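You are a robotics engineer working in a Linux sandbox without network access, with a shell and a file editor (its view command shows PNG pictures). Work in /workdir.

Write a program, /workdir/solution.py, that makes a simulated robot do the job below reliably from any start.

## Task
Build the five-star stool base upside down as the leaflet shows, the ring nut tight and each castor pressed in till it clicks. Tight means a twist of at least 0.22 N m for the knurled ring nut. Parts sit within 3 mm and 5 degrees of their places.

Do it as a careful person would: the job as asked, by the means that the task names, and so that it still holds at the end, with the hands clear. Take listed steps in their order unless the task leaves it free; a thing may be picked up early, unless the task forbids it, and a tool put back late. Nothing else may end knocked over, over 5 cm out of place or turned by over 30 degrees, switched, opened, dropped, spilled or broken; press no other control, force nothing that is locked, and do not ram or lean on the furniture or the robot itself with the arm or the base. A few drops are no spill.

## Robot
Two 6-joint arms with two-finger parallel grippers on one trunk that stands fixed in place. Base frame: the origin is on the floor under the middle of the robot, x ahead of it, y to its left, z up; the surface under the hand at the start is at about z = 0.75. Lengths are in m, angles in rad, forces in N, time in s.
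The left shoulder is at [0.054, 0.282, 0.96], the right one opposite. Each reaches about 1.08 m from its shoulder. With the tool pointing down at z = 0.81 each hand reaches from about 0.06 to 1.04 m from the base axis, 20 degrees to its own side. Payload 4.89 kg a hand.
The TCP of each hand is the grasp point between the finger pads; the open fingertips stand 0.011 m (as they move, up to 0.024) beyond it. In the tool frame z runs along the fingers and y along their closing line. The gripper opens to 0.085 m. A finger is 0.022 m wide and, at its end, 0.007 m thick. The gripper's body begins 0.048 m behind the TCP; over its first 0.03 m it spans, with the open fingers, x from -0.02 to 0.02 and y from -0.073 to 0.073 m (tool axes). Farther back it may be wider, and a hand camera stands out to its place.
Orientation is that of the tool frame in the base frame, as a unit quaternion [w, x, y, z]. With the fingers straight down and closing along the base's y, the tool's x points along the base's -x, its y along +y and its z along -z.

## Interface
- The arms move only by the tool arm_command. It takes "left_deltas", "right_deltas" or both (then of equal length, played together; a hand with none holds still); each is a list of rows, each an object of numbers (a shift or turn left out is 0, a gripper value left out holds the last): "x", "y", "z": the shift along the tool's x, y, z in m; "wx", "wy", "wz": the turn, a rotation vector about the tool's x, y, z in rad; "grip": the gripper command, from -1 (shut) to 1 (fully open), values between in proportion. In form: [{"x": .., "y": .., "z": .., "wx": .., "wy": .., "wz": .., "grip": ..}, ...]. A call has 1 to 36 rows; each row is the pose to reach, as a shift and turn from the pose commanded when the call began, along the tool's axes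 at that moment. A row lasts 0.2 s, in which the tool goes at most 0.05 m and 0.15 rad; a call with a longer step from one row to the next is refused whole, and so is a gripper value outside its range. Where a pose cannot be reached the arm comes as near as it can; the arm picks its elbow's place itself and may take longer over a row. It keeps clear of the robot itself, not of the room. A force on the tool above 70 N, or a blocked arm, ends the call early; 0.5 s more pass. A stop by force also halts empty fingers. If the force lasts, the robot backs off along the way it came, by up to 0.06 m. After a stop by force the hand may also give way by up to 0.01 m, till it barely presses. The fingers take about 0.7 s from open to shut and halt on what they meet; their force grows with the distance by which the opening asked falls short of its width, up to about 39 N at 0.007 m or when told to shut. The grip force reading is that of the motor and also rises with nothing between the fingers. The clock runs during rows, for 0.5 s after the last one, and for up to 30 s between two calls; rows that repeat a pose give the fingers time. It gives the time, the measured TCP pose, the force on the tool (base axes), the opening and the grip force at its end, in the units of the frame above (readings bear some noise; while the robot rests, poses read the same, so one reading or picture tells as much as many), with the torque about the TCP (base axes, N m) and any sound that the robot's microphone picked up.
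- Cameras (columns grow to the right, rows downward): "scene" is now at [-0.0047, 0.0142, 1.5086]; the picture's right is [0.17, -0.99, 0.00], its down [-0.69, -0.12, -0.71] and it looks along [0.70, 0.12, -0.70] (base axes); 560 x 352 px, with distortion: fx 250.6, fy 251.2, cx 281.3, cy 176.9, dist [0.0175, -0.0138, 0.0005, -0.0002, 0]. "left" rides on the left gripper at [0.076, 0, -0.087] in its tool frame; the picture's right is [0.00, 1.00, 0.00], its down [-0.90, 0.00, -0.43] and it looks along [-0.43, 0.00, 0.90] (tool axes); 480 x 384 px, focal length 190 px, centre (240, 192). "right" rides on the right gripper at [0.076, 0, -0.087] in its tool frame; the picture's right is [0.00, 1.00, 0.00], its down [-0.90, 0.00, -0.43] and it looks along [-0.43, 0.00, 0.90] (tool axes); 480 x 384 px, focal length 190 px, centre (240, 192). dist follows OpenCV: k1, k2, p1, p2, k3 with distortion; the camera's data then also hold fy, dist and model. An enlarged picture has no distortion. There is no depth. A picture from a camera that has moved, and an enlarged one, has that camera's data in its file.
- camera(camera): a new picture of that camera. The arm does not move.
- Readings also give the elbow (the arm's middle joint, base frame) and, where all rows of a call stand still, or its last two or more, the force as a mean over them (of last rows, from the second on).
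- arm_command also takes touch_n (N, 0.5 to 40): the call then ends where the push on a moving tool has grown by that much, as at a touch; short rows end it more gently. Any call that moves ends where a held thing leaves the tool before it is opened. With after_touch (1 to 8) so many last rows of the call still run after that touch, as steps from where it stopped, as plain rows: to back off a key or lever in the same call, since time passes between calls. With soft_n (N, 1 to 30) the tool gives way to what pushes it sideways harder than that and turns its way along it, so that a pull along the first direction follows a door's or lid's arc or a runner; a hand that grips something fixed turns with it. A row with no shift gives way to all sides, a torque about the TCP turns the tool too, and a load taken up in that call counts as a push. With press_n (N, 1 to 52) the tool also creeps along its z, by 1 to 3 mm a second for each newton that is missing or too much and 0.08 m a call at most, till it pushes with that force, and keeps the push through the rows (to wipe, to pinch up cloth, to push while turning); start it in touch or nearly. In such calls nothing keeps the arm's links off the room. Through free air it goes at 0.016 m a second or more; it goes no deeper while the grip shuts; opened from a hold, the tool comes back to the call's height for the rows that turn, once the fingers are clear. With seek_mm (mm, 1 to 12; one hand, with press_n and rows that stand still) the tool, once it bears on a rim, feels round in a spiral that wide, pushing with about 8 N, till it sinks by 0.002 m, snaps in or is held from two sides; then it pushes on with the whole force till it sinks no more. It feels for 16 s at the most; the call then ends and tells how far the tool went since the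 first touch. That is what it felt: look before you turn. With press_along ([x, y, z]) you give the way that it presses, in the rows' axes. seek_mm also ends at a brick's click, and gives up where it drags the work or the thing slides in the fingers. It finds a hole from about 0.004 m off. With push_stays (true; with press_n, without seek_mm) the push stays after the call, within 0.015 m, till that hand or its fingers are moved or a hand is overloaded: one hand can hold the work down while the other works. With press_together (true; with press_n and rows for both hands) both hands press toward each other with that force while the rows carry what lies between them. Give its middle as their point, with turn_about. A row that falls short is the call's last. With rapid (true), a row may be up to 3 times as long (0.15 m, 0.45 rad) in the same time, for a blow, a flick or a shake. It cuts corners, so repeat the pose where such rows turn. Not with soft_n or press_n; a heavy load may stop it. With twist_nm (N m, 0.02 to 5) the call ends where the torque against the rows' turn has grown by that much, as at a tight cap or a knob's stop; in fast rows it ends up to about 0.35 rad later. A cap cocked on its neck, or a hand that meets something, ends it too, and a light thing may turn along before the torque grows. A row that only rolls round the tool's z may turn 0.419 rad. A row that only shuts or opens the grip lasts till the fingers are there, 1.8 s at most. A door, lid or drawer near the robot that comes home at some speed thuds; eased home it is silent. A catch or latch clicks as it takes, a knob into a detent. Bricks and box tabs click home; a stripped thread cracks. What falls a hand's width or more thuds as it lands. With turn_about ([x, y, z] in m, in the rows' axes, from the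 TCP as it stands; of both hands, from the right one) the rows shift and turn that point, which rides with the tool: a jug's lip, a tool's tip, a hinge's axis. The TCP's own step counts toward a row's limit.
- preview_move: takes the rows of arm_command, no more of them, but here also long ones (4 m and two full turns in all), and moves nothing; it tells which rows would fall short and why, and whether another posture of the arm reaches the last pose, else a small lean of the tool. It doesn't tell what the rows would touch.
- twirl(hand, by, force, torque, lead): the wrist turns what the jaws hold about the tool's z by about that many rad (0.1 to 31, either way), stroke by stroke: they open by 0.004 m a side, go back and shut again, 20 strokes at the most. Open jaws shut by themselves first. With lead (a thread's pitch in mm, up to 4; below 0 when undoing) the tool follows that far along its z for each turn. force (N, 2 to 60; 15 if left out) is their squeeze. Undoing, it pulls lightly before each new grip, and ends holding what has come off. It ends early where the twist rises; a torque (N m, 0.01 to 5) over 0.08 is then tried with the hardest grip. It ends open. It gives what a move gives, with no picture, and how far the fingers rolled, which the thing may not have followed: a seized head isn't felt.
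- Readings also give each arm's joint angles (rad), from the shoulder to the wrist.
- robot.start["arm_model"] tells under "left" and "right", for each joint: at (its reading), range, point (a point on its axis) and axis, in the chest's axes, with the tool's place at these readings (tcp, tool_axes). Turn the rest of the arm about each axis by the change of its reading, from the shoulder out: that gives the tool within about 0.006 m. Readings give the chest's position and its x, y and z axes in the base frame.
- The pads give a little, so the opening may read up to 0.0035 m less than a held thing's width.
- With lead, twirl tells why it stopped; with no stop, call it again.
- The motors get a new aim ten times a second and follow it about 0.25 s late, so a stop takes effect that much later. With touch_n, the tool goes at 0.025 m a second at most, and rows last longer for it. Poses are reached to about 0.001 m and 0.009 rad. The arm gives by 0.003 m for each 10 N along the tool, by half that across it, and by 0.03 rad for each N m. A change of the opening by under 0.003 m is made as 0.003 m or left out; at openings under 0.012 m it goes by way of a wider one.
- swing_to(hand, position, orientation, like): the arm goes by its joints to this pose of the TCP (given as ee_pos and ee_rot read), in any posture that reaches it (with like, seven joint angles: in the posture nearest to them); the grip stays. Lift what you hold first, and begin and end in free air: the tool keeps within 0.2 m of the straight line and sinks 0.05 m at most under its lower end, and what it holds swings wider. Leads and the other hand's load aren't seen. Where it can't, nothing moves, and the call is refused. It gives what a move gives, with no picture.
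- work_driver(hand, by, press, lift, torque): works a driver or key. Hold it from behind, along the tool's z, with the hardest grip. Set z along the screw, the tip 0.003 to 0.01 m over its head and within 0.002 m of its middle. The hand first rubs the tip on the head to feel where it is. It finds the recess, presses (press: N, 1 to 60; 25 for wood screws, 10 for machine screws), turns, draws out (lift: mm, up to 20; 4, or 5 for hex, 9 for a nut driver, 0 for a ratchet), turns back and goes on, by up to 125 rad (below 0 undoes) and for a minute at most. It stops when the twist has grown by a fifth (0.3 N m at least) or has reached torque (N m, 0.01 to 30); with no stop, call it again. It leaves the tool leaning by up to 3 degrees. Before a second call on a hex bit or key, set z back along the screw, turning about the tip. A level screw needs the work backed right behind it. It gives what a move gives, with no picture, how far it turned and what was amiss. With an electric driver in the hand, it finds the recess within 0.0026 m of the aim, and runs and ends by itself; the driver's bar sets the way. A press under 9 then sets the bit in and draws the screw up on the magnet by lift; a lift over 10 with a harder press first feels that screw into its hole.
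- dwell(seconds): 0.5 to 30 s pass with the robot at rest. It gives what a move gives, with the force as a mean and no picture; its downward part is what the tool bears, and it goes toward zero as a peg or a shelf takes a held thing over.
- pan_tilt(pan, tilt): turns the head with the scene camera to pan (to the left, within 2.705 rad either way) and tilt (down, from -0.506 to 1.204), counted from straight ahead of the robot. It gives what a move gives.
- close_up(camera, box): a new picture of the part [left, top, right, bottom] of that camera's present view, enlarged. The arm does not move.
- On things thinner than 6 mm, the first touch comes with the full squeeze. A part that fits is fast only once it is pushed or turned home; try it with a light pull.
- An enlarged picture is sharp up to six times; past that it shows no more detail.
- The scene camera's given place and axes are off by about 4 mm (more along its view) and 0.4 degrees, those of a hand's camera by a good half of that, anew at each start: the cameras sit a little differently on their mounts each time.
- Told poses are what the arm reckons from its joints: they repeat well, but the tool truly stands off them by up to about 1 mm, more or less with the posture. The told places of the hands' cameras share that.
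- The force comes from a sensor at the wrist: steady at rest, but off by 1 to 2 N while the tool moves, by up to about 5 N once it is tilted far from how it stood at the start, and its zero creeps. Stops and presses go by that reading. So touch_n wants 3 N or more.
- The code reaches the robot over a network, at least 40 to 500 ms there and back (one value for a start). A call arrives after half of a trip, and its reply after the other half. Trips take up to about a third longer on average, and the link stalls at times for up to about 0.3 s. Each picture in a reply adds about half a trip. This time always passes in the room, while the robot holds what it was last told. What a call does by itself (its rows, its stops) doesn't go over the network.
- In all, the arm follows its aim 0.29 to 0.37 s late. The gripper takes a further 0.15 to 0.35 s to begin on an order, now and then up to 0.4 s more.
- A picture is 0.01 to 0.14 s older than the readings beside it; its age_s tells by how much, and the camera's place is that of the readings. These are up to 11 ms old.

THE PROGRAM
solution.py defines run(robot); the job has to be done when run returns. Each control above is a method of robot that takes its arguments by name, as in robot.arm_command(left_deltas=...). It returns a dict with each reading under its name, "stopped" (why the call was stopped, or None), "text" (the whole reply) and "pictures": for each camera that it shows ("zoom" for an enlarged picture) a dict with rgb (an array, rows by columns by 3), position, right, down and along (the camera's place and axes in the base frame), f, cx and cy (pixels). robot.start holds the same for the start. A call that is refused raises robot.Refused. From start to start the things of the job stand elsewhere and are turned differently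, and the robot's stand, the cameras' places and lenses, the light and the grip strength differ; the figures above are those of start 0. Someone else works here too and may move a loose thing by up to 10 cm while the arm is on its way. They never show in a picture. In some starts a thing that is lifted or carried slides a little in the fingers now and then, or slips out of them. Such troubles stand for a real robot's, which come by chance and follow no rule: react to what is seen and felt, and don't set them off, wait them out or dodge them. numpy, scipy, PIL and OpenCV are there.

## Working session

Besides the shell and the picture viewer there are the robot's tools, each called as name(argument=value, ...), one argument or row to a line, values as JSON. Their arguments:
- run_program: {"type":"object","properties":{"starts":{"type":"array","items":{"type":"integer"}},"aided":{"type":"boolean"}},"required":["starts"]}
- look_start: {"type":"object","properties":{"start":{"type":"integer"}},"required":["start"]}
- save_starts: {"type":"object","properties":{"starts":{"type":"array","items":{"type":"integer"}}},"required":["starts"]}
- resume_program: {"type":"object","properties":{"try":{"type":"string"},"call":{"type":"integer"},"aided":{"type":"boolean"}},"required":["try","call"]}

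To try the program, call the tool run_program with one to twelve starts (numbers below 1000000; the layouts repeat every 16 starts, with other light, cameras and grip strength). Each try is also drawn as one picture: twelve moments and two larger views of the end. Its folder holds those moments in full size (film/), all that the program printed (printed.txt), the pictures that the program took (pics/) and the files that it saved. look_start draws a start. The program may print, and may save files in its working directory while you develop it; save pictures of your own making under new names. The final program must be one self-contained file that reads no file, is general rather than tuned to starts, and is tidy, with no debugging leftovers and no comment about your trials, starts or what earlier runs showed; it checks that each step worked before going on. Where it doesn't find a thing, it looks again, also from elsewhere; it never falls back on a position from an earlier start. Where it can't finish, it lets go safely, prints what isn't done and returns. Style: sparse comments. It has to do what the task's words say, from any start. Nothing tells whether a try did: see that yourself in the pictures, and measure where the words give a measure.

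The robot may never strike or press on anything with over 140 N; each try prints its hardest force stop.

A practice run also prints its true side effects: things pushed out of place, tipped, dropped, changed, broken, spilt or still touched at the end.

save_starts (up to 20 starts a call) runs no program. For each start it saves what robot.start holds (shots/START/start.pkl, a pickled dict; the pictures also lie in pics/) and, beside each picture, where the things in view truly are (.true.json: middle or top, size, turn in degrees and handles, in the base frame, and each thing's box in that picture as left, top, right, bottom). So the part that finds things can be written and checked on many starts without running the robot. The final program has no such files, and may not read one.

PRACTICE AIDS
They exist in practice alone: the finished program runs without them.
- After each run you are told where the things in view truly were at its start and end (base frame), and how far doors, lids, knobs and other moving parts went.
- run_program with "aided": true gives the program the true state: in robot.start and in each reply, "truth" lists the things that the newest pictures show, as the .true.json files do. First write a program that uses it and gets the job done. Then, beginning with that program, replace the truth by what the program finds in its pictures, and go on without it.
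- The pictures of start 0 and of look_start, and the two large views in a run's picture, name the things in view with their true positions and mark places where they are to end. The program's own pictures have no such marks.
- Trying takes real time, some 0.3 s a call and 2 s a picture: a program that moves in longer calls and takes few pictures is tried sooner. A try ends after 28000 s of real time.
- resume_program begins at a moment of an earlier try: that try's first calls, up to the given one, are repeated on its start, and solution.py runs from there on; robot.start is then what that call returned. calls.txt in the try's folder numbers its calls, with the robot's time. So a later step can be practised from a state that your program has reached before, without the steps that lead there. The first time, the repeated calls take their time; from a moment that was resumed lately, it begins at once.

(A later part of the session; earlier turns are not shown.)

```bash
cd /workdir && wc -l src/*.py && cat src/70_job.py
```

```text
   94 src/10_geom.py
  272 src/20_shapes.py
  341 src/30_vision.py
  197 src/40_bench.py
  143 src/50_arm.py
  250 src/60_plan.py
  468 src/70_job.py
 1765 total
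# ---------------------------------------------------------------- the job

LEAD = 3.0 / (2 * np.pi)
TIGHT = 0.4
VIEWPOINTS = [(555, 470, -150), (555, 500, -120), (720, 320, -180), (540, 420, -200), (720, 540, 30), (580, 540, -80)]


def lifted(pose, height):
    """The tool drawn off upward, in the plane of its pads."""
    return shift(unit(Z - pose[2, 1] * pose[:3, 1]) * height) @ pose


def screw(hand, angle, swing, **options):
    steps = np.linspace(0, angle, int(angle / swing) + 2)[1:]
    return hand.move(*[hand.pose @ shift(Z * a * LEAD) @ turn(Z * a) for a in steps], swing=0.4, **options)


def trailing(castor, tools):
    """These tool poses, once they have swivelled the castor to trail away from the hub."""
    outward, trail = castor.seat.parent.seat.parent.pose[:3, 0], castor.pose[:3, 0]
    return about(castor.pose[:3, 3], Z * np.arctan2(np.cross(trail, outward)[2], trail @ outward)) @ tools


def seems_seated(thing, seat):
    error = inv(seat.parent.pose @ seat.place) @ thing.pose
    return (norm(error[:2, 3]) < 7 and error[2, 3] < 7 and tilt_of(error) < 12 * DEG
            and (thing.shape is not LEG or error[0, 0] > 0.99))


def require(condition, trouble):
    if not condition:
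        raise Setback(trouble)
    return condition


def require_seated(thing, condition):
    if not condition:
        thing.seat, thing.home = None, False
        raise Setback(f'a {thing.shape.name} is not in its seat')


class Job:
    def __init__(self, robot):
        self.robot = robot
        self.hands = self.left, self.right = Hand(robot, 'left', 1), Hand(robot, 'right', -1)
        self.bench = Bench()
        self.planner = Planner(self.bench, self.hands)
        self.unsure = True
        self.viewpoints = cycle(VIEWPOINTS)

    # moving

    def travel(self, hand, goal, gap=None):
        """Goes to the goal, as low as what lies on the way allows."""
        path = hand.route(goal)
        for height in np.arange(path[:, 2, 3].min(), 1100, 8):
            path[:, 2, 3] = np.maximum(path[:, 2, 3], height)
            room = self.planner.clearance(hand, path, max(gap or 0, hand.gap), [hand.load]).min()
            if hand.load:
                room = min(room, self.bench.room(apply(path @ hand.hold, hand.load.shape.hull), [hand.load]).min())
            if room > (16 if hand.load else 30):
                break
        require(hand.move(path[0], *path[::3], path[-1], goal, gap=gap), 'the way was not clear')

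    def park(self, hand, parked=True):
        """Takes the hand out to its side or back in, passing before the bench."""
        if hand.parked != parked:
            self.travel(hand, shift(400, 50 + 220 * hand.side, 1150) @ DOWN)
            if parked:
                self.travel(hand, shift(410, 50 + 670 * hand.side, 1150) @ DOWN)
            hand.parked = parked

    def use(self, hand):
        self.park(self.right if hand is self.left else self.left)
        self.park(hand, False)

    def release(self, hand, opening):
        hand.load = None
        hand.grip(opening)
        hand.move(lifted(hand.pose, 45), pace=25)

    # looking

    def view_from(self, hand, place, target=None, tilt=-10):
        tool = shift(place) @ tilted(tilt) @ shift(-hand.camera[:3, 3])
        self.travel(hand, tool if target is None else self.planner.eased(hand, tool, target), OPEN)

    def overview(self):
        """Wide and enlarged pictures of the whole bench, each time from other viewpoints."""
        wide, tiles = [], []
        x, *across = next(self.viewpoints)
        for hand, y, middle in sorted(zip(self.hands, across, (490, -130)), key=lambda entry: entry[0].parked):
            self.park(hand, False)
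            self.view_from(hand, (x, y, 1446 - 0.3 * x), tilt=x / 16 - 45)
            wide.append(hand.look())
            hand.cast = wide[-1].cast()
            tiles += [hand.look(np.array([(ahead, middle + side + half, TABLE + 20) for half in (-215, 215)]))
                      for ahead in (625, 900) for side in (-160, 160)]
        return wide, tiles

    def survey(self, counts):
        """Looks over the whole bench, forgets the parts that have gone, and finds so many of each."""
        bench, (wide, tiles) = self.bench, self.overview()
        for shape in LEG_BOARD, CASTOR_BOARD:
            require(bench.find(shape, 1, wide), f'the {shape.name} was not found')
        bench.find(LEAFLET, 1, wide)
        for thing in bench.loose(*KIT):
            if fit(thing.shape, thing.pose, best_views(tiles + wide, thing.shape, thing.pose), LEVEL).score < 0.7:
                bench.things.remove(thing)
        for effort, shape in product(range(3), sorted(counts, key=lambda shape: -shape.radius)):
            if effort < 2 or shape is self.planner.due and not bench.loose(shape):
                bench.find(shape, counts[shape], tiles + wide, effort)

    def check_star(self):
        """Finds again what is built so far."""
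        self.use(self.left)
        centre = self.bench.seated(HUB)[0].middle
        self.view_from(self.left, (centre[0] - 70, centre[1], 1200))
        view = self.left.look(centre + disc(300, 100))
        require(self.bench.follow_star(view), 'the base was not found')
        for leg in self.bench.seated(LEG):
            self.measure(leg, view, FLAT)

    def measure(self, thing, view, spread=FREE):
        match = self.bench.match(thing, view, spread)
        expected = thing.home and apart(thing.shape, match.pose, thing.pose) < 2.5
        found = match.score > (0.42 if expected else 0.62)
        if found:
            self.bench.displace(thing, match.pose)
        return found

    def inspect(self, hand, thing, spread=FREE):
        return self.measure(thing, hand.look(around(thing.middle, thing.shape.radius + 12)), spread)

    def search_near(self, thing):
        """Looks round the place where the thing was, and gives what it finds of that kind."""
        hand = min(self.hands, key=lambda hand: norm(thing.middle - hand.base) + 150 * hand.parked)
        shape, count = thing.shape, len(self.bench.all(thing.shape))
        self.use(hand)
        self.view_from(hand, thing.middle + (-110, 0, 330), thing.middle)
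        self.bench.things.remove(thing)
        views = [hand.look(thing.middle + disc(130 + shape.radius, 20))]
        require(any(self.bench.find(shape, count, views, effort) for effort in range(3)),
                f'a {shape.name} is not where it was')
        return self.bench.things[-1]

    def calibrate(self, hand, shape):
        """Finds how the camera sits on its mount, from views of one part from several sides."""
        things = require(self.bench.loose(shape), f'a {shape.name} was not found')
        thing = min(things, key=lambda it: norm(it.middle - hand.base) + 300 * len(self.bench.failures(it)))
        views, poses = [], []
        self.use(hand)
        self.bench.mishaps.append(shift(thing.middle))
        for yaw, tilt in (100, 10), (0, 20), (-100, 10), (0, -15):
            tool = shift(thing.middle) @ turn(Z * yaw * DEG) @ tilted(tilt) @ shift(-15, 0, -125)
            self.travel(hand, self.planner.eased(hand, tool, thing.middle), OPEN)
            views.append(hand.look(around(thing.middle, thing.shape.radius + 10)))
            require(self.measure(thing, views[-1]), f'a {thing.shape.name} is not where it was')
            poses.append(thing.pose)
        match = fit_mount(shape, poses, views)
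        log('mount', hand.name, hand.mount[:3, 3], rotvec(hand.mount) / DEG, match.score, match.pose[:3, 3])  # DEV
        if match.score < 0.8:
            hand.mount = np.eye(4)
            raise Setback('the views do not agree')
        hand.calibrated = True
        self.bench.mishaps.pop()

    # handling

    def approach(self, things):
        """Brings a hand over one of the things, and gives the plan that a close look bears out."""
        plan = require(self.planner.plan(things) or self.planner.plan([self.search_near(things[0])]),
                       f'no way to take a {things[0].shape.name}')
        for attempt in range(5):
            hand, thing = plan.hand, plan.thing
            self.use(hand)
            self.bench.mishaps.append(thing.pose @ plan.grip.pose)
            self.travel(hand, lifted(thing.pose @ plan.grip.pose, 55), plan.opening)
            if seen := self.inspect(hand, thing) and self.bench.vacant(thing):
                self.bench.mishaps.pop()
            else:
                thing = self.search_near(thing)
            plan = require(self.planner.plan([thing]), f'no way to take a {thing.shape.name}')
            change = inv(hand.pose) @ lifted(thing.pose @ plan.grip.pose, 55)
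            if seen and (plan.hand, plan.thing) == (hand, thing) and (norm(rotvec(change)) < 0.4 or attempt > 1):
                return plan
        raise Setback(f'a {things[0].shape.name} keeps moving')

    def grasp(self, hand, thing, tool, width, opening):
        if norm(rotvec(inv(hand.pose) @ tool)) > 0.4:
            self.travel(hand, lifted(tool, 50), opening)
        hand.move(lifted(tool, 48), gap=opening)
        require(hand.move(tool, touch_n=8) and hand.at(tool), f'the fingers did not get round a {thing.shape.name}')
        hand.grip(0)
        log('  grip', hand.gap, width, hand.force)  # DEV
        require(abs(hand.gap - width) < 4.5, f'the fingers missed a {thing.shape.name}')

    def carry(self, things):
        plan = self.approach(things)
        hand, thing, grip = plan.hand, plan.thing, plan.grip
        log('carry', thing.shape.name, hand.name, 'cost', plan.cost, thing.middle, 'to', 'seat' if plan.seat else 'spot', plan.goal[:3, 3], 'tilts', 180 - tilt_of(thing.pose @ grip.pose) / DEG, 180 - tilt_of(plan.goal @ grip.pose) / DEG)  # DEV
        self.bench.mishaps.append(thing.pose @ grip.pose)
        self.grasp(hand, thing, thing.pose @ grip.pose, grip.width, plan.opening)
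        hand.load, hand.hold, hand.source = thing, inv(grip.pose), thing.pose
        require(hand.move(shift(Z * 24) @ hand.pose, pace=13), f'a {thing.shape.name} is stuck')
        if plan.seat:
            self.insert(plan)
        else:
            self.set_down(hand, plan.goal)
            if thing.shape is HUB:
                thing.seat, thing.home = Seat(None, plan.goal), True
        self.bench.mishaps.pop()

    def set_down(self, hand, pose):
        """Lays the held part down, making up for how it has turned in the fingers as far as the arm can."""
        thing, shape = hand.load, hand.load.shape
        self.travel(hand, shift(Z * 20) @ pose @ inv(hand.hold))
        self.inspect(hand, thing)
        hand.hold = inv(hand.pose) @ thing.pose
        for left in 0, 0.5, 1:
            goal = about(apply(pose, shape.middle), left * rotvec(thing.pose @ inv(pose))) @ pose
            tool = shift(Z * (shape.bottom(pose) - shape.bottom(goal))) @ goal @ inv(hand.hold)
            if np.isfinite(self.planner.effort(hand, tool[None], hand.gap, [thing])[0]):
                break
        log('  lay', left, rotvec(thing.pose @ inv(pose)) / DEG)  # DEV
        hand.move(shift(Z * 8) @ tool)
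        hand.move(shift(Z * -1.5) @ tool, touch_n=4)
        self.release(hand, hand.gap + 14)
        thing.pose = pose

    def line_up(self, hand, seat):
        """Sets the held part just over its seat, with both in one picture. Gives the pose that it is to reach.
        After the first look the part may hide its seat, so only small corrections of that are believed."""
        thing, parent = hand.load, seat.parent
        spread = STEADY if parent.shape is SLEEVE else FLAT
        for look in range(4):
            mouth = apply(parent.pose @ seat.place, Z * 20)
            view = hand.look(np.vstack([around(thing.middle, thing.shape.radius + 6),
                                        around(mouth, 30 if thing.shape in (SLEEVE, CASTOR) else 65)]))
            require(self.measure(thing, view), f'a {thing.shape.name} shifted in the fingers')
            hand.hold = inv(hand.pose) @ thing.pose
            if look == 0:
                require(self.measure(parent, view, spread), f'the {parent.shape.name} is not where it was')
            else:
                pose, score, _ = self.bench.match(parent, view, spread)
                if score > 0.55 and norm(apply(pose @ seat.place, Z * 20) - mouth) < 1.5:
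                    self.bench.displace(parent, pose)
            goal = parent.pose @ seat.place
            if thing.shape is not LEG:
                goal = shift(goal[:3, 3]) @ turn(bend(thing.pose[:3, 2], Z)) @ attitude_of(thing.pose)
            over = shift(Z * (thing.shape.stroke + 4)) @ goal
            close = apart(thing.shape, thing.pose, over) < 3
            log('  off', thing.pose[:3, 3] - goal[:3, 3], rotvec(inv(goal) @ thing.pose) / DEG)  # DEV
            require(hand.align(over @ inv(hand.hold)), f'a {thing.shape.name} could not be lined up')
            if close:
                break
        return goal

    @staticmethod
    def lower(hand, goal):
        """Lets the held part down gently. Tells whether it went in as far as the fingers can take it."""
        thing, weight = hand.load, hand.force[2]
        hand.move(shift(Z * (-6 if thing.shape is NUT else -10)) @ hand.pose, pace=3.5)
        log('  enter', thing.pose[:3, 3] - goal[:3, 3], hand.force, weight)  # DEV
        if hand.force[2] - weight > 4:
            return False
        for touch in 6, 7, 9:
            hand.move(shift(Z * (goal[2, 3] - thing.pose[2, 3] - 2)) @ hand.pose, touch_n=touch)
            log('  down', thing.pose[:3, 3] - goal[:3, 3], hand.force)  # DEV
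            if thing.pose[2, 3] - goal[2, 3] < thing.shape.proud:
                return True
        return False

    def insert(self, plan):
        hand, thing, shape, goal = plan.hand, plan.thing, plan.thing.shape, plan.goal
        above = shift(Z * (shape.stroke + 16))
        self.travel(hand, above @ goal @ inv(hand.hold))
        for nudge in 0, 0, 1.8, -1.8:
            goal = self.line_up(hand, plan.seat)
            if nudge:
                hand.move(shift(unit((goal - hand.pose @ hand.camera)[:2, 3]) * nudge, 0) @ hand.pose)
            if self.lower(hand, goal):
                break
            hand.move(above @ goal @ inv(hand.hold), pace=10)
        else:
            raise Setback(f'a {shape.name} would not go in')
        thing.seat, thing.home = plan.seat, shape is CASTOR and hand.clicked
        if plan.grip is PRESS_GRIP and not thing.home and self.planner.strain(hand, trailing(thing, hand.pose[None])) < 9:
            return self.press(hand, thing)
        self.release(hand, plan.grip.width + 10)
        if shape not in (NUT, CASTOR):
            self.confirm(hand, thing, goal)

    def confirm(self, hand, thing, goal):
        """Checks by sight that the part sits fully down in its seat."""
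        thing.pose = goal
        view = hand.look(around(thing.middle, thing.shape.radius + 12))
        seated, free = (self.bench.match(thing, view, spread) for spread in (FLAT, FREE))
        thing.home = (seated.score > max(0.55, free.score - 0.15) and apart(thing.shape, seated.pose, goal) < 5
                      and (free.score < seated.score + 0.04 or apply(free.pose, thing.shape.middle)[2] < thing.middle[2] + 2.5))
        thing.pose = seated.pose if thing.home else free.pose
        require_seated(thing, thing.home)

    def recheck(self, thing):
        """Takes a close look at a part that seems to sit in its seat."""
        hand, goal = self.left, thing.seat.parent.pose @ thing.seat.place
        tool = shift(apply(goal, thing.shape.middle) + Z * 70) @ turn(Z * len(self.bench.failures(thing))) @ DOWN
        self.use(hand)
        self.travel(hand, tool, OPEN)
        self.confirm(hand, thing, goal)

    def tighten(self, nut):
        """Runs the nut down stroke by stroke, slowly near the end, and then makes it tight."""
        hand, plate, grip = self.left, nut.seat.parent, GRIPS[NUT][0]
        self.use(hand)

        def start():
            tool = shift(nut.pose[:3, 3]) @ grip.pose
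            return tool @ turn(Z * (hand.posture(tool[None]).roll[0] - 2.8))

        self.travel(hand, lifted(start(), 20), 72)
        for _ in range(8):
            view = hand.look(around(plate.middle + Z * 8, 56))
            require(self.measure(plate, view, FLAT), 'the base is not where it was')
            require_seated(nut, self.measure(nut, view))
            free = (nut.pose[2, 3] - plate.pose[2, 3] - 16.5) / LEAD
            hand.align(start())
            rest = hand.torque[2]
            hand.grip(0)
            log('  nut', free, hand.gap, hand.force, hand.torque)  # DEV
            require(abs(hand.gap - grip.width) < 4.5, 'the fingers missed the nut')
            quick = np.clip(free, 0.1, 5.2)
            if not (screw(hand, quick, 0.14, twist_nm=0.25) and screw(hand, 5.3 - quick, 0.06, twist_nm=0.25)):
                nut.home = free < 7 and self.wrench(hand, rest)
                self.release(hand, 72)
                require(nut.home, 'the nut is not tight')
                self.inspect(hand, nut)
                return self.check_star()
            nut.pose = shift(Z * -5.3 * LEAD) @ nut.pose
            hand.grip(72)
            hand.move(*[hand.pose @ turn(Z * -a) for a in np.linspace(0, 5.3, 15)[1:]], swing=0.4)
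        raise Setback('the nut does not run down')

    @staticmethod
    def wrench(hand, rest):
        """Turns on in small steps till the twist stays high. Bearing down keeps the base from turning along."""
        twists = [0, 0]
        for force in 16, 24, 32:
            hand.move(*[hand.pose] * 4, press_n=force, push_stays=True)
            for _ in range(8):
                screw(hand, 0.012, 0.012, press_n=force, push_stays=True)
                log('  twist', hand.force, hand.torque, hand.posture(hand.pose[None]).roll * 100, hand.pose[:3, 3])  # DEV
                twists.append(hand.torque[2] - rest)
                if min(np.mean(twists[-3:]), np.median(twists[-3:])) > TIGHT:
                    return True
        return False

    def regrip(self, castor):
        """Takes a castor that stands loose in its sleeve from straight above, and presses it."""
        hand, sleeve = self.left, castor.seat.parent
        self.use(hand)
        castor.pose = (shift(apply(sleeve.pose, Z * 6)) @ turn(bend(castor.pose[:3, 2], Z)) @ attitude_of(castor.pose))
        grips = np.array(spins(180)) @ PRESS_GRIP.pose
        tools = castor.pose @ grips
        first, last = (np.abs(hand.posture(poses).roll) > 2.85 for poses in (tools, trailing(castor, tools)))
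        grip = grips[np.argmin(4 * first + 2 * last + (0, 1))]
        self.travel(hand, lifted(castor.pose @ grip, 55), 70)
        expected = castor.pose
        require_seated(castor, self.inspect(hand, castor, LEVEL) and norm(castor.pose[:3, 3] - expected[:3, 3]) < 6)
        self.grasp(hand, castor, castor.pose @ grip, PRESS_GRIP.width, 70)
        hand.load, hand.hold = castor, inv(grip)
        self.press(hand, castor)

    def press(self, hand, castor):
        """Swivels the held castor to trail outward, and presses it till it clicks."""
        tool = trailing(castor, hand.pose)
        roll = hand.posture(tool[None]).roll[0]
        hand.move(*hand.route(tool @ turn(Z * (roll - np.clip(roll, -2.95, 2.95))))[3::3], twist_nm=0.3)
        log('  swivelled', castor.pose[:3, 3] - castor.seat.parent.pose[:3, 3], hand.force, hand.torque)  # DEV
        depth = castor.seat.parent.pose[2, 3] + castor.seat.place[2, 3]
        for force in 12, 20, 26, 32, 38, 44, 50:
            hand.move(*[hand.pose] * 6, press_n=force)
            log('  press', force, castor.pose[:3, 3] - castor.seat.parent.pose[:3, 3], hand.force)  # DEV
            castor.home = hand.clicked
            if castor.home or castor.pose[2, 3] < depth - 9:
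                break
        self.release(hand, 66)
        castor.pose[2, 3] = depth
        require(castor.home, 'a castor did not click')

    # the order of work

    def let_go(self):
        """Lays down whatever a hand holds, and draws the hands off."""
        for hand in self.hands:
            if hand.load and hand.gap > 5 and not hand.load.seat:
                self.set_down(hand, hand.source)
            elif hand.load or hand.pose[2, 3] < 950:
                self.release(hand, hand.gap + 12)

    def take_stock(self):
        self.let_go()
        if not self.left.calibrated:
            self.survey({HUB: 1, CASTOR: 3})
            self.calibrate(self.right, CASTOR)
            self.calibrate(self.left, HUB)
            self.bench.things.clear()
        if self.bench.seated(HUB):
            self.check_star()
        self.survey(KIT)
        self.unsure = False

    def advance(self, shape):
        """Takes the next step toward having all parts of that shape home."""
        bench, planner = self.bench, self.planner
        planner.due = shape
        if self.unsure:
            self.take_stock()
        for thing, seat in product(bench.loose(shape), bench.open_seats(shape)):
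            if seems_seated(thing, seat) and len(bench.failures(thing)) < 2:
                thing.seat = seat
                bench.mishaps.append(shift(thing.middle))
        for thing in bench.seated(shape):
            if not thing.home:
                return {NUT: self.tighten, CASTOR: self.regrip}.get(shape, self.recheck)(thing)
        things = require(bench.loose(shape), f'a {shape.name} was not found')
        if shape is HUB:
            planner.choose_site()
        self.carry(shape in (HUB, LEG) and planner.in_the_way() or things)

    def lacking(self, shape):
        return KIT[shape] - sum(thing.home for thing in self.bench.seated(shape))

    def build(self):
        for shape in KIT:
            setbacks = []
            for _ in range(50):
                lacking = self.lacking(shape)
                if not lacking or setbacks.count(lacking) > 5:
                    break
                try:
                    self.advance(shape)
                    checkpoint(self)  # DEV
                except (Setback, self.robot.Refused) as trouble:
                    print(f'Trying again: {trouble}.')
                    log('SETBACK', trouble)  # DEV
                    self.unsure = True
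                    setbacks.append(lacking)
            if self.lacking(shape):
                break

    def finish(self):
        for _ in range(3):
            try:
                self.let_go()
                for hand in self.hands:
                    self.park(hand)
                return
            except (Setback, self.robot.Refused) as trouble:
                print(f'Trying again: {trouble}.')


def run(robot):
    job = Job(robot)
    job.build()
    job.finish()
    undone = [f'{job.lacking(shape)} x {shape.name}' for shape in KIT if job.lacking(shape)]
    print('Not fitted: ' + ', '.join(undone) if undone else 'The base is built.')
```

```bash
cd /workdir && cat src/50_arm.py src/60_plan.py
```

```text
# ---------------------------------------------------------------- arms

DOWN = np.diag([-1.0, 1, -1, 1])
OPEN = 85.2
Posture = namedtuple('Posture', 'slack roll links')


class Setback(Exception):
    """A step did not work, and may be tried again."""


def fingertip(gap):
    """How far the fingertips stand beyond the TCP."""
    return np.sqrt(57.15 ** 2 - (gap / 2 - 5.9) ** 2) - 32.85


class Gripper(Shape):
    middle, radius = np.array([0, 0, -25.0]), 90.0
    BODY = [(0, 0, -120, 44), (0, 0, -175, 48), (-42, 0, -103, 24), (82, 0, -101, 23), (52, 0, -110, 18)]

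    def __init__(self, gap):
        self.side, self.tip = gap / 2, fingertip(gap)
        finger = [(x, out, back, 0) for x in (-11, -4, 4, 11) for out, back in
                  [(0, 0), (7, 0), (14, 7), (5, 12), (14, 18), (5, 26), (14, 32)]]
        finger += [(x, out, back, 7) for x in (-10, 10) for out, back in [(12, 48), (26, 57), (28, 80)]]
        balls = [(x, s * (self.side + out), self.tip - back, r) for x, out, back, r in finger for s in (-1, 1)]
        self.balls = np.array(balls + [(0, y, -70, 24) for y in (-25, 25)] + self.BODY)

    def solid(self, x, y, z):
        out, back = np.abs(y) - self.side, self.tip - z
        return joined(common(np.abs(x) - 11.5, slab(out, 0, 15), slab(back, 0, 50)),
                      common(np.abs(x) - 19, out - 36, 36 - back, self.side * (34 - back) / 60 - out),
                      common(np.abs(x) - 30, np.abs(y) - 45, z + 48))


class Hand:
    def __init__(self, robot, name, side):
        self.robot, self.name, self.side = robot, name, side
        self.base = np.array([60, 420 * side, 960])
        self.mount, self.cast = np.eye(4), None
        self.calibrated = self.parked = False
        self.load = self.hold = self.source = None
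        self.read(robot.start)
        self.lens = robot.start['pictures'][name]
        self.camera = inv(self.pose) @ camera_pose(self.lens)

    def read(self, reply):
        w, x, y, z = reply[self.name + '_ee_rot']
        self.pose = frame(*Rotation.from_quat([x, y, z, w]).as_matrix().T,
                          1000 * np.array(reply[self.name + '_ee_pos']))
        self.gap = 1000 * reply[self.name + '_finger_gap']
        self.force = np.array(reply[self.name + '_contact_force'])
        self.torque = np.array(reply[self.name + '_wrist_torque'])
        self.stopped = reply.get('stopped')
        self.clicked = any(sound in str(reply.get('heard')) for sound in ('snap', 'click'))
        if self.load:
            self.load.pose = self.pose @ self.hold

    def wrist(self, origins, axes):
        """The wrist's middle, the axis of the arm's pitch joints, and that of its fifth joint."""
        wrist = origins - 242 * axes - self.base
        bearing = (np.arctan2(wrist[:, 1], wrist[:, 0])
                   + self.side * np.arcsin(np.minimum(134 / norm(wrist[:, :2], axis=1), 1)))
        pitch = np.column_stack([-np.sin(bearing), np.cos(bearing), 0 * bearing])
        return wrist, pitch, unit(np.cross(axes, pitch))

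    def posture(self, poses):
        """For a stack of poses: the reach to spare, the last joint's angle, and points of the links."""
        x, z = poses[:, :3, 0], poses[:, :3, 2]
        wrist, pitch, fifth = self.wrist(poses[:, :3, 3], z)
        bend = wrist - 100 * fifth
        end = bend + 134 * self.side * pitch
        span = norm(end, axis=1, keepdims=True)
        elbow = end / 2 + np.cross(end / span, pitch) * np.sqrt(np.maximum(408.5 ** 2 - span ** 2 / 4, 0))
        links = [wrist, bend, (bend + end) / 2, end, (3 * end + elbow) / 4, (end + elbow) / 2]
        roll = np.arctan2((np.cross(z, fifth) * x).sum(axis=1), -(fifth * x).sum(axis=1))
        return Posture(817 - span[:, 0], roll, np.stack(links, axis=1) + self.base)

    def route(self, goal):
        """Close-set poses from here to the goal, within the last joint's range."""
        ends = np.array([self.pose, goal])
        rolls = self.posture(ends).roll
        way, swing = norm(goal[:3, 3] - self.pose[:3, 3]), norm(goal[:3, 2] - self.pose[:3, 2])
        rows = int(max(way / 44, np.hypot(1.25 * swing, np.ptp(rolls)) / 0.125)) + 1
        origins, z, roll = (np.linspace(a, b, 3 * rows + 1) for a, b in (ends[:, :3, 3], ends[:, :3, 2], rolls[:, None]))
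        z = unit(z)
        fifth = self.wrist(origins, z)[2]
        x = np.cross(z, fifth) * np.sin(roll) - fifth * np.cos(roll)
        return np.array([frame(*columns) for columns in zip(x, np.cross(z, x), z, origins)])

    def move(self, *poses, gap=None, pace=48.0, swing=0.145, **options):
        """Goes through the poses, by at most pace and swing a row. Tells whether it got there unstopped."""
        path = [self.pose]
        for pose in poses:
            start = path[-1]
            way, spin = pose[:3, 3] - start[:3, 3], rotvec(inv(start) @ pose)
            count = int(max(norm(way) / pace, norm(spin) / swing)) + 1
            path += [shift(way * k / count) @ start @ turn(spin * k / count) for k in range(1, count + 1)]
        for first in range(0, len(path) - 1, 36):
            steps = inv(path[first]) @ path[first + 1:first + 37]
            rows = [dict(zip(('x', 'y', 'z', 'wx', 'wy', 'wz'), np.r_[step[:3, 3] / 1000, rotvec(step)].tolist()))
                    for step in steps]
            if gap is not None:
                rows[0]['grip'] = float(np.clip(2 * gap / OPEN - 1, -1, 1))
            self.read(self.robot.arm_command(**{self.name + '_deltas': rows}, **options))
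            if self.load and 'left the tool' in str(self.stopped):
                name, self.load = self.load.shape.name, None
                raise Setback(f'a {name} slipped out of the fingers')
            if self.stopped:
                return False
        return True

    def grip(self, gap):
        self.move(self.pose, gap=gap)

    def at(self, pose):
        return norm(pose[:3, 3] - self.pose[:3, 3]) < 3

    def align(self, pose):
        for _ in range(3):
            if not self.move(pose):
                return False
            if np.all(np.abs(pose[:3, 3] - self.pose[:3, 3]) < (0.6, 0.6, 1.5)):
                break
        return self.at(pose)

    def look(self, points=None):
        """A picture of the camera's whole field, or enlarged to these points."""
        if points is None:
            picture = self.robot.camera(camera=self.name)['pictures'][self.name]
        else:
            size = np.array(np.shape(self.lens['rgb'])[1::-1])
            local = apply(inv(self.pose @ self.camera @ self.mount), points)
            pixels = np.clip(local[:, :2] / np.maximum(local[:, 2:], 1) * self.lens['f'] + size / 2, 0, size)
            half = size / 2 * max((np.ptp(pixels, axis=0) / size).max(), 0.17)
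            centre = np.clip((pixels.min(axis=0) + pixels.max(axis=0)) / 2, half, size - half)
            box = np.clip([centre - half, centre + half], 0, size).ravel().tolist()
            picture = self.robot.close_up(camera=self.name, box=box)['pictures']['zoom']
        view = View(picture, self)
        view.screens = [(Gripper(self.gap), self.pose)]
        return view


# ---------------------------------------------------------------- grips and their choice

Grip = namedtuple('Grip', 'pose width cost')
Plan = namedtuple('Plan', 'cost hand thing grip opening seat goal')


def pinch(contact, attitude, width, depth, cost=0.0, aside=0.0):
    """A grip, in the part's frame, whose fingertips reach that deep past the point of contact."""
    return Grip(shift(contact) @ attitude @ shift(aside, 0, depth - fingertip(width)), width, cost)


def tilted(degrees):
    return DOWN @ turn(Y * degrees * DEG)


def rim_grips(width, height, floor, cost=0.0):
    return [pinch(Z * height, spin @ tilted(tilt), width,
                  (height - floor - 11 * abs(np.sin(tilt * DEG))) / np.cos(tilt * DEG), cost + abs(tilt) / 20)
            for spin in spins(15) for tilt in (0, -10, 10, -20, 20, -30, 30, -40, 40)]


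def sleeve_grips():
    """Grips end to end, on the tube of a sleeve that stands on its head, and on the flange."""
    yield from (pinch(Z * 11.75, spin @ turn(X * side * 90 * DEG), 23.5, 1, 2) for spin in spins(10) for side in (-1, 1))
    for spin, tilt in product(spins(15), range(-170, 181, 10)):
        if abs(tilt) > 130:
            yield pinch(Z * 9, spin @ tilted(tilt), 16, 4)
        elif abs(tilt) > 25:
            yield from (pinch(Z * 21.75, spin @ tilted(tilt), 23, 3.5, aside=aside) for aside in (0, -2, 2))
        else:
            yield pinch(Z * 21.75, spin @ tilted(tilt), 23, 5)


def tread_grips():
    """Grips across the wheels' rims, for a castor that lies on its side."""
    stem = np.vstack([ring(9.2 if z > 18 else 5.5, z)[:, :3] for z in range(0, 43, 3)])
    for face, bearing, tilt, depth, flip in product((-1, 1), range(-180, 180, 20), (0, 15, 30, 42, 52),
                                                    (12, 2), spins(180)):
        skew = min(abs(bearing), 180 - abs(bearing))
        if skew <= 60:
            attitude = turn(Y * bearing * DEG) @ turn(X * face * 90 * DEG) @ turn(Z * face * 90 * DEG)
            closing = attitude[:3, 1] * -np.sign(attitude[2, 1].round(3))
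            hood, other = 29.3 * np.cos(max(8 - skew, 0) * DEG), max(29.3 * np.cos((8 + skew) * DEG), 25)
            grip = pinch(CASTOR.middle + closing * (hood - other) / 2, attitude @ tilted(tilt) @ flip,
                         hood + other, depth, 1.5 + skew / 60 + (12 - depth) / 20)
            if min(Gripper(grip.width + play).distance(grip.pose, stem).min() for play in (0, 18)) > 2:
                yield grip


PRESS_GRIP = pinch(Z * 58, DOWN, 49, 15)
GRIPS = {
    HUB: rim_grips(44.8, 54, 41),
    LEG: [pinch((x, 0, 19), tilted(tilt), 28.3, 11, abs(x - 105) / 30 + abs(tilt) / 20)
          for x in (105, 88, 125) for tilt in (0, -15, 15, -30, 30)],
    PLATE: rim_grips(55.4, 12, 5.5),
    NUT: rim_grips(56.5, 10, 3) + rim_grips(56.5, 10, 5.5, 1.0),
    SLEEVE: [*sleeve_grips()],
    CASTOR: [PRESS_GRIP, *tread_grips()] + [pinch(CASTOR.middle, spin @ tilted(tilt), 49, 13, 1 + side)
                                            for side, spin in enumerate(spins(180)) for tilt in range(-162, 163, 9)],
}


def squared_up(thing):
    """The thing's pose; a round one's is turned about its axis till its y axis is level."""
    if not thing.shape.round or tilt_of(thing.pose) < 3 * DEG:
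        return thing.pose
    z = thing.pose[:3, 2]
    y = unit(np.cross(Z, z))
    return frame(np.cross(y, z), y, z, thing.pose[:3, 3])


def blind(hand, shape, grip):
    """Whether the hand's camera could not line the held part up with its seat."""
    eye = apply(grip.pose, hand.camera[:3, 3])
    if shape is SLEEVE:
        return not 28 * DEG < np.arccos(unit(eye)[2]) < 50 * DEG
    return shape is CASTOR and CASTOR.hides(ring(11.5, -4)[:, :3], eye).mean() > 0.4


class Planner:
    def __init__(self, bench, hands):
        self.bench, self.hands = bench, hands
        self.site = self.due = None

    def clearance(self, hand, poses, gap, skip=()):
        balls = Gripper(gap).balls
        return np.minimum(self.bench.room(apply(poses, balls[:, :3]), skip, balls[:, 3]).min(axis=1),
                          self.bench.room(hand.posture(poses).links, skip, 68.0).min(axis=1))

    def strain(self, hand, poses, rise=50):
        """How awkward these poses are for the arm; infinite where it can't work in them."""
        low, high = hand.posture(poses), hand.posture(shift(Z * rise) @ poses)
        slack, tilt = np.minimum(low.slack, high.slack), np.pi - tilt_of(poses)
        cost = (tilt / 0.7) ** 2 + np.maximum(1 - slack / 40, 0) + np.maximum(np.abs(low.roll) - 2.4, 0) * 2
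        front, right, *_ = self.bench.insets(low.links)
        # What stands beside the bench is unknown, so the links stay over the bench or before it.
        clear = np.all((right > 48) | (front < -46), axis=1)
        return np.where(clear & (slack > 8) & (np.abs(low.roll) < 2.95) & (tilt < 56 * DEG), cost, np.inf)

    def eased(self, hand, tool, pivot):
        """The pose, leant about the pivot as far as it takes to suit the arm."""
        tools = shift(pivot) @ np.array(leans(*range(4, 50, 4))) @ shift(-pivot) @ tool
        return require(list(tools[np.isfinite(self.strain(hand, tools, 20))]), 'a place is out of reach')[0]

    def effort(self, hand, poses, width, skip):
        """The cost of opening and shutting round that width at each pose, and the opening to use."""
        cost, opening = self.strain(hand, poses), np.zeros(len(poses))
        able = np.isfinite(cost)
        if able.any():
            shut, narrow, wide = (self.clearance(hand, poses[able], width + play, skip) for play in (0, 8, 18))
            roomy = wide > np.minimum(shut, 4)
            room = np.minimum(shut, narrow)
            cost[able] += np.where(room > 1, 3 / np.maximum(room, 1), np.inf) + 0.5 * ~roomy
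            opening[able] = width + np.where(roomy, 18, 8)
        return cost, opening

    def picks(self, hand, thing):
        """Plans without a goal yet, cheapest first."""
        grips = GRIPS[thing.shape]
        thing.pose = squared_up(thing)
        poses = thing.pose @ np.array([grip.pose for grip in grips])
        slant = np.abs(poses[:, 2, 1])
        keep = np.flatnonzero(slant < (0.2 if thing.shape.round else 0.45))
        plans = []
        for width in {grips[k].width for k in keep}:
            alike = [k for k in keep if grips[k].width == width]
            cost, opening = self.effort(hand, poses[alike], width, [thing])
            cost += 2 * slant[alike] + np.maximum(-poses[alike, 2, 0], 0) + hand.parked
            for tool in self.bench.failures(thing):
                cost += 3 + 3 * np.all(np.abs((poses[alike] * tool)[:, :3, 1:3].sum(axis=1)) > 0.93, axis=1)
            cost += 0.1 * np.abs(hand.posture(poses[alike]).roll - hand.posture(hand.pose[None]).roll)
            plans += [Plan(c + grips[k].cost, hand, thing, grips[k], o, None, None)
                      for k, c, o in zip(alike, cost, opening) if np.isfinite(c)]
        return sorted(plans, key=lambda plan: plan.cost)

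    def best(self, things, goals):
        """The cheapest plan for one of the things and one of the goals, each a cost, a seat and a pose."""
        best = Plan(np.inf, *[None] * 6)
        picks = [pick for hand in self.hands for thing in things for pick in self.picks(hand, thing) if goals]
        costs = np.array([cost for cost, _, _ in goals])
        poses = np.array([shift(Z * 10 * bool(seat)) @ pose for _, seat, pose in goals])
        for pick in sorted(picks, key=lambda plan: plan.cost):
            if pick.cost >= best.cost:
                break
            if goals[0][1] and blind(pick.hand, pick.thing.shape, pick.grip):
                continue
            hand, tools = pick.hand, poses @ pick.grip.pose
            roll = hand.posture(tools).roll - hand.posture((pick.thing.pose @ pick.grip.pose)[None]).roll
            across = -hand.side * poses[:, 1, 3] * (goals[0][1] is not None)
            base = pick.cost + costs + 0.1 * np.abs(roll) + (across - across.min()) / 250
            least = base + self.strain(hand, tools)
            hopeful = [k for k in np.argsort(least)[:24] if least[k] < best.cost - 0.3]
            if hopeful:
                cost = base[hopeful] + self.effort(hand, tools[hopeful], pick.grip.width, [pick.thing])[0]
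                if cost.min() < best.cost:
                    _, seat, goal = goals[hopeful[cost.argmin()]]
                    best = pick._replace(cost=cost.min(), seat=seat, goal=goal)
        return best if best.hand else None

    def choose_site(self):
        """A place for the star, clear of the boards, where the left hand reaches every leg and socket."""
        hub, boards = self.bench.all(HUB)[0], self.bench.all(LEG_BOARD, CASTOR_BOARD)
        between = np.mean([board.pose[:3, 3] for board in boards], axis=0)
        front = min(board.hull[:, 0].min() for board in boards)
        sites = [shift(between[0] + x, between[1] + y, TABLE) @ spin
                 for x in range(-80, 1, 10) for y in range(-40, 61, 20) for spin in spins(4, 72)]

        def cost(site):
            legs = site @ np.array(spins(72))
            tools = np.vstack([legs @ GRIPS[LEG][0].pose, legs @ shift(193, 0, 20) @ PRESS_GRIP.pose])
            sockets = apply(legs, (193, 0, 4))
            room = min(board.shape.distance(board.pose, sockets).min() for board in boards)
            return (self.strain(self.hands[0], tools).max() + max(60 - room, 0) / 15
                    + max(front - sockets[:, 0].min(), 0) / 20 + norm(site[:3, 3] - hub.pose[:3, 3]) / 1000)

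        self.site = min(sites, key=cost)
        log('site', self.site[:3, 3], rotvec(self.site)[2] / DEG, cost(self.site))  # DEV

    def from_star(self, points):
        """How far the points are from where the whole star stands or is to stand."""
        site = next((hub.pose for hub in self.bench.seated(HUB)), self.site)
        points = points * (1, 1, 0) + Z * (TABLE + 10)
        return joined(HUB.distance(site, points) - 15, *(LEG.distance(site @ spin, points) for spin in spins(72)))

    def in_the_way(self):
        return [thing for thing in self.bench.loose(PLATE, NUT, SLEEVE, CASTOR) if self.from_star(thing.hull).min() < 22]

    def seats(self, shape):
        """The goals that are open to a part of that shape."""
        if shape is HUB:
            return [(0, None, self.site @ spin) for spin in spins(72)]
        return [(0, seat, seat.parent.pose @ seat.place @ spin)
                for seat in self.bench.open_seats(shape) for spin in spins(360 if shape is LEG else 15)]

    def free_places(self, thing):
        """Ways to lay the thing on the bench clear of the star, the cheaper the handier for the left hand."""
        shape, base, taken = thing.shape, self.hands[0].base, [thing.middle]

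        def room(points):
            points = points * (1, 1, 0) + Z * TABLE
            return joined(self.from_star(points), *(other.shape.distance(other.pose, points + Z * z)
                                                    for other in self.bench.things for z in (4, 25) if other is not thing))

        spots = self.site[:3, 3] + disc(320, 20)
        spots = spots[spots[:, 0] > self.site[0, 3] - 150 + shape.radius]
        margins = room(spots) - min(shape.radius, 35)
        costs = 30 / np.maximum(margins, 1) + norm(spots - base, axis=1) / 400
        for k in np.argsort(costs):
            if margins[k] > 24 and all(norm(spots[k] - other) > 60 for other in taken):
                taken.append(spots[k])
                for (n, rest), spin in product(enumerate(shape.rests[:2 if shape.round else 4]), spins(15)):
                    pose = spin @ rest @ shift(-shape.middle)
                    pose = shift(spots[k] - Z * shape.bottom(pose)) @ pose
                    if shape.radius < 35 or room(apply(pose, shape.hull)).min() > 23:
                        yield costs[k] + n * (5 if shape.round else 0.7) + 2 * unit(spots[k] - base) @ pose[:3, 2], None, pose

    def onward(self, castor, poses):
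        """For each pose of the castor, the cost of taking it from there to a seat."""
        costs = np.full(len(poses), 16.0)
        seats = np.array([shift(Z * 10) @ pose for _, _, pose in self.seats(CASTOR)[::2]])
        for hand, grip in product(self.hands, GRIPS[CASTOR]):
            if grip.pose[2, 2] < -0.55 and not blind(hand, CASTOR, grip):
                tools = poses @ grip.pose
                cost = grip.cost + self.effort(hand, seats @ grip.pose, grip.width, [castor])[0].min()
                able = (np.abs(tools[:, 2, 1]) < 0.2) & (cost + self.strain(hand, tools) < costs - 0.5)
                costs[able] = np.minimum(costs[able], cost + self.effort(hand, tools[able], grip.width, [castor])[0])
        return costs

    def aside(self, things):
        """A plan that lays one of the things on a free place."""
        for thing in sorted(things, key=lambda thing: len(self.bench.failures(thing))):
            goals = list(self.free_places(thing))
            if goals and thing.shape is self.due is CASTOR:
                later = self.onward(thing, np.array([pose for _, _, pose in goals]))
                goals = [(cost + more, None, pose) for (cost, _, pose), more in zip(goals, later - later.min())]
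            if plan := self.best([thing], goals):
                return plan

    def neighbours(self, things):
        def nearness(other):
            return min(norm(other.middle - thing.middle) for thing in things)

        return sorted((other for other in self.bench.loose(*KIT) if 0 < nearness(other) < 100), key=nearness)

    def plan(self, things):
        """Takes one of the things to its seat if it is due, or else aside, or else clears a neighbour away."""
        return (things[0].shape is self.due and self.best(things, self.seats(self.due))
                or self.aside(things) or self.aside(self.neighbours(things)))
```

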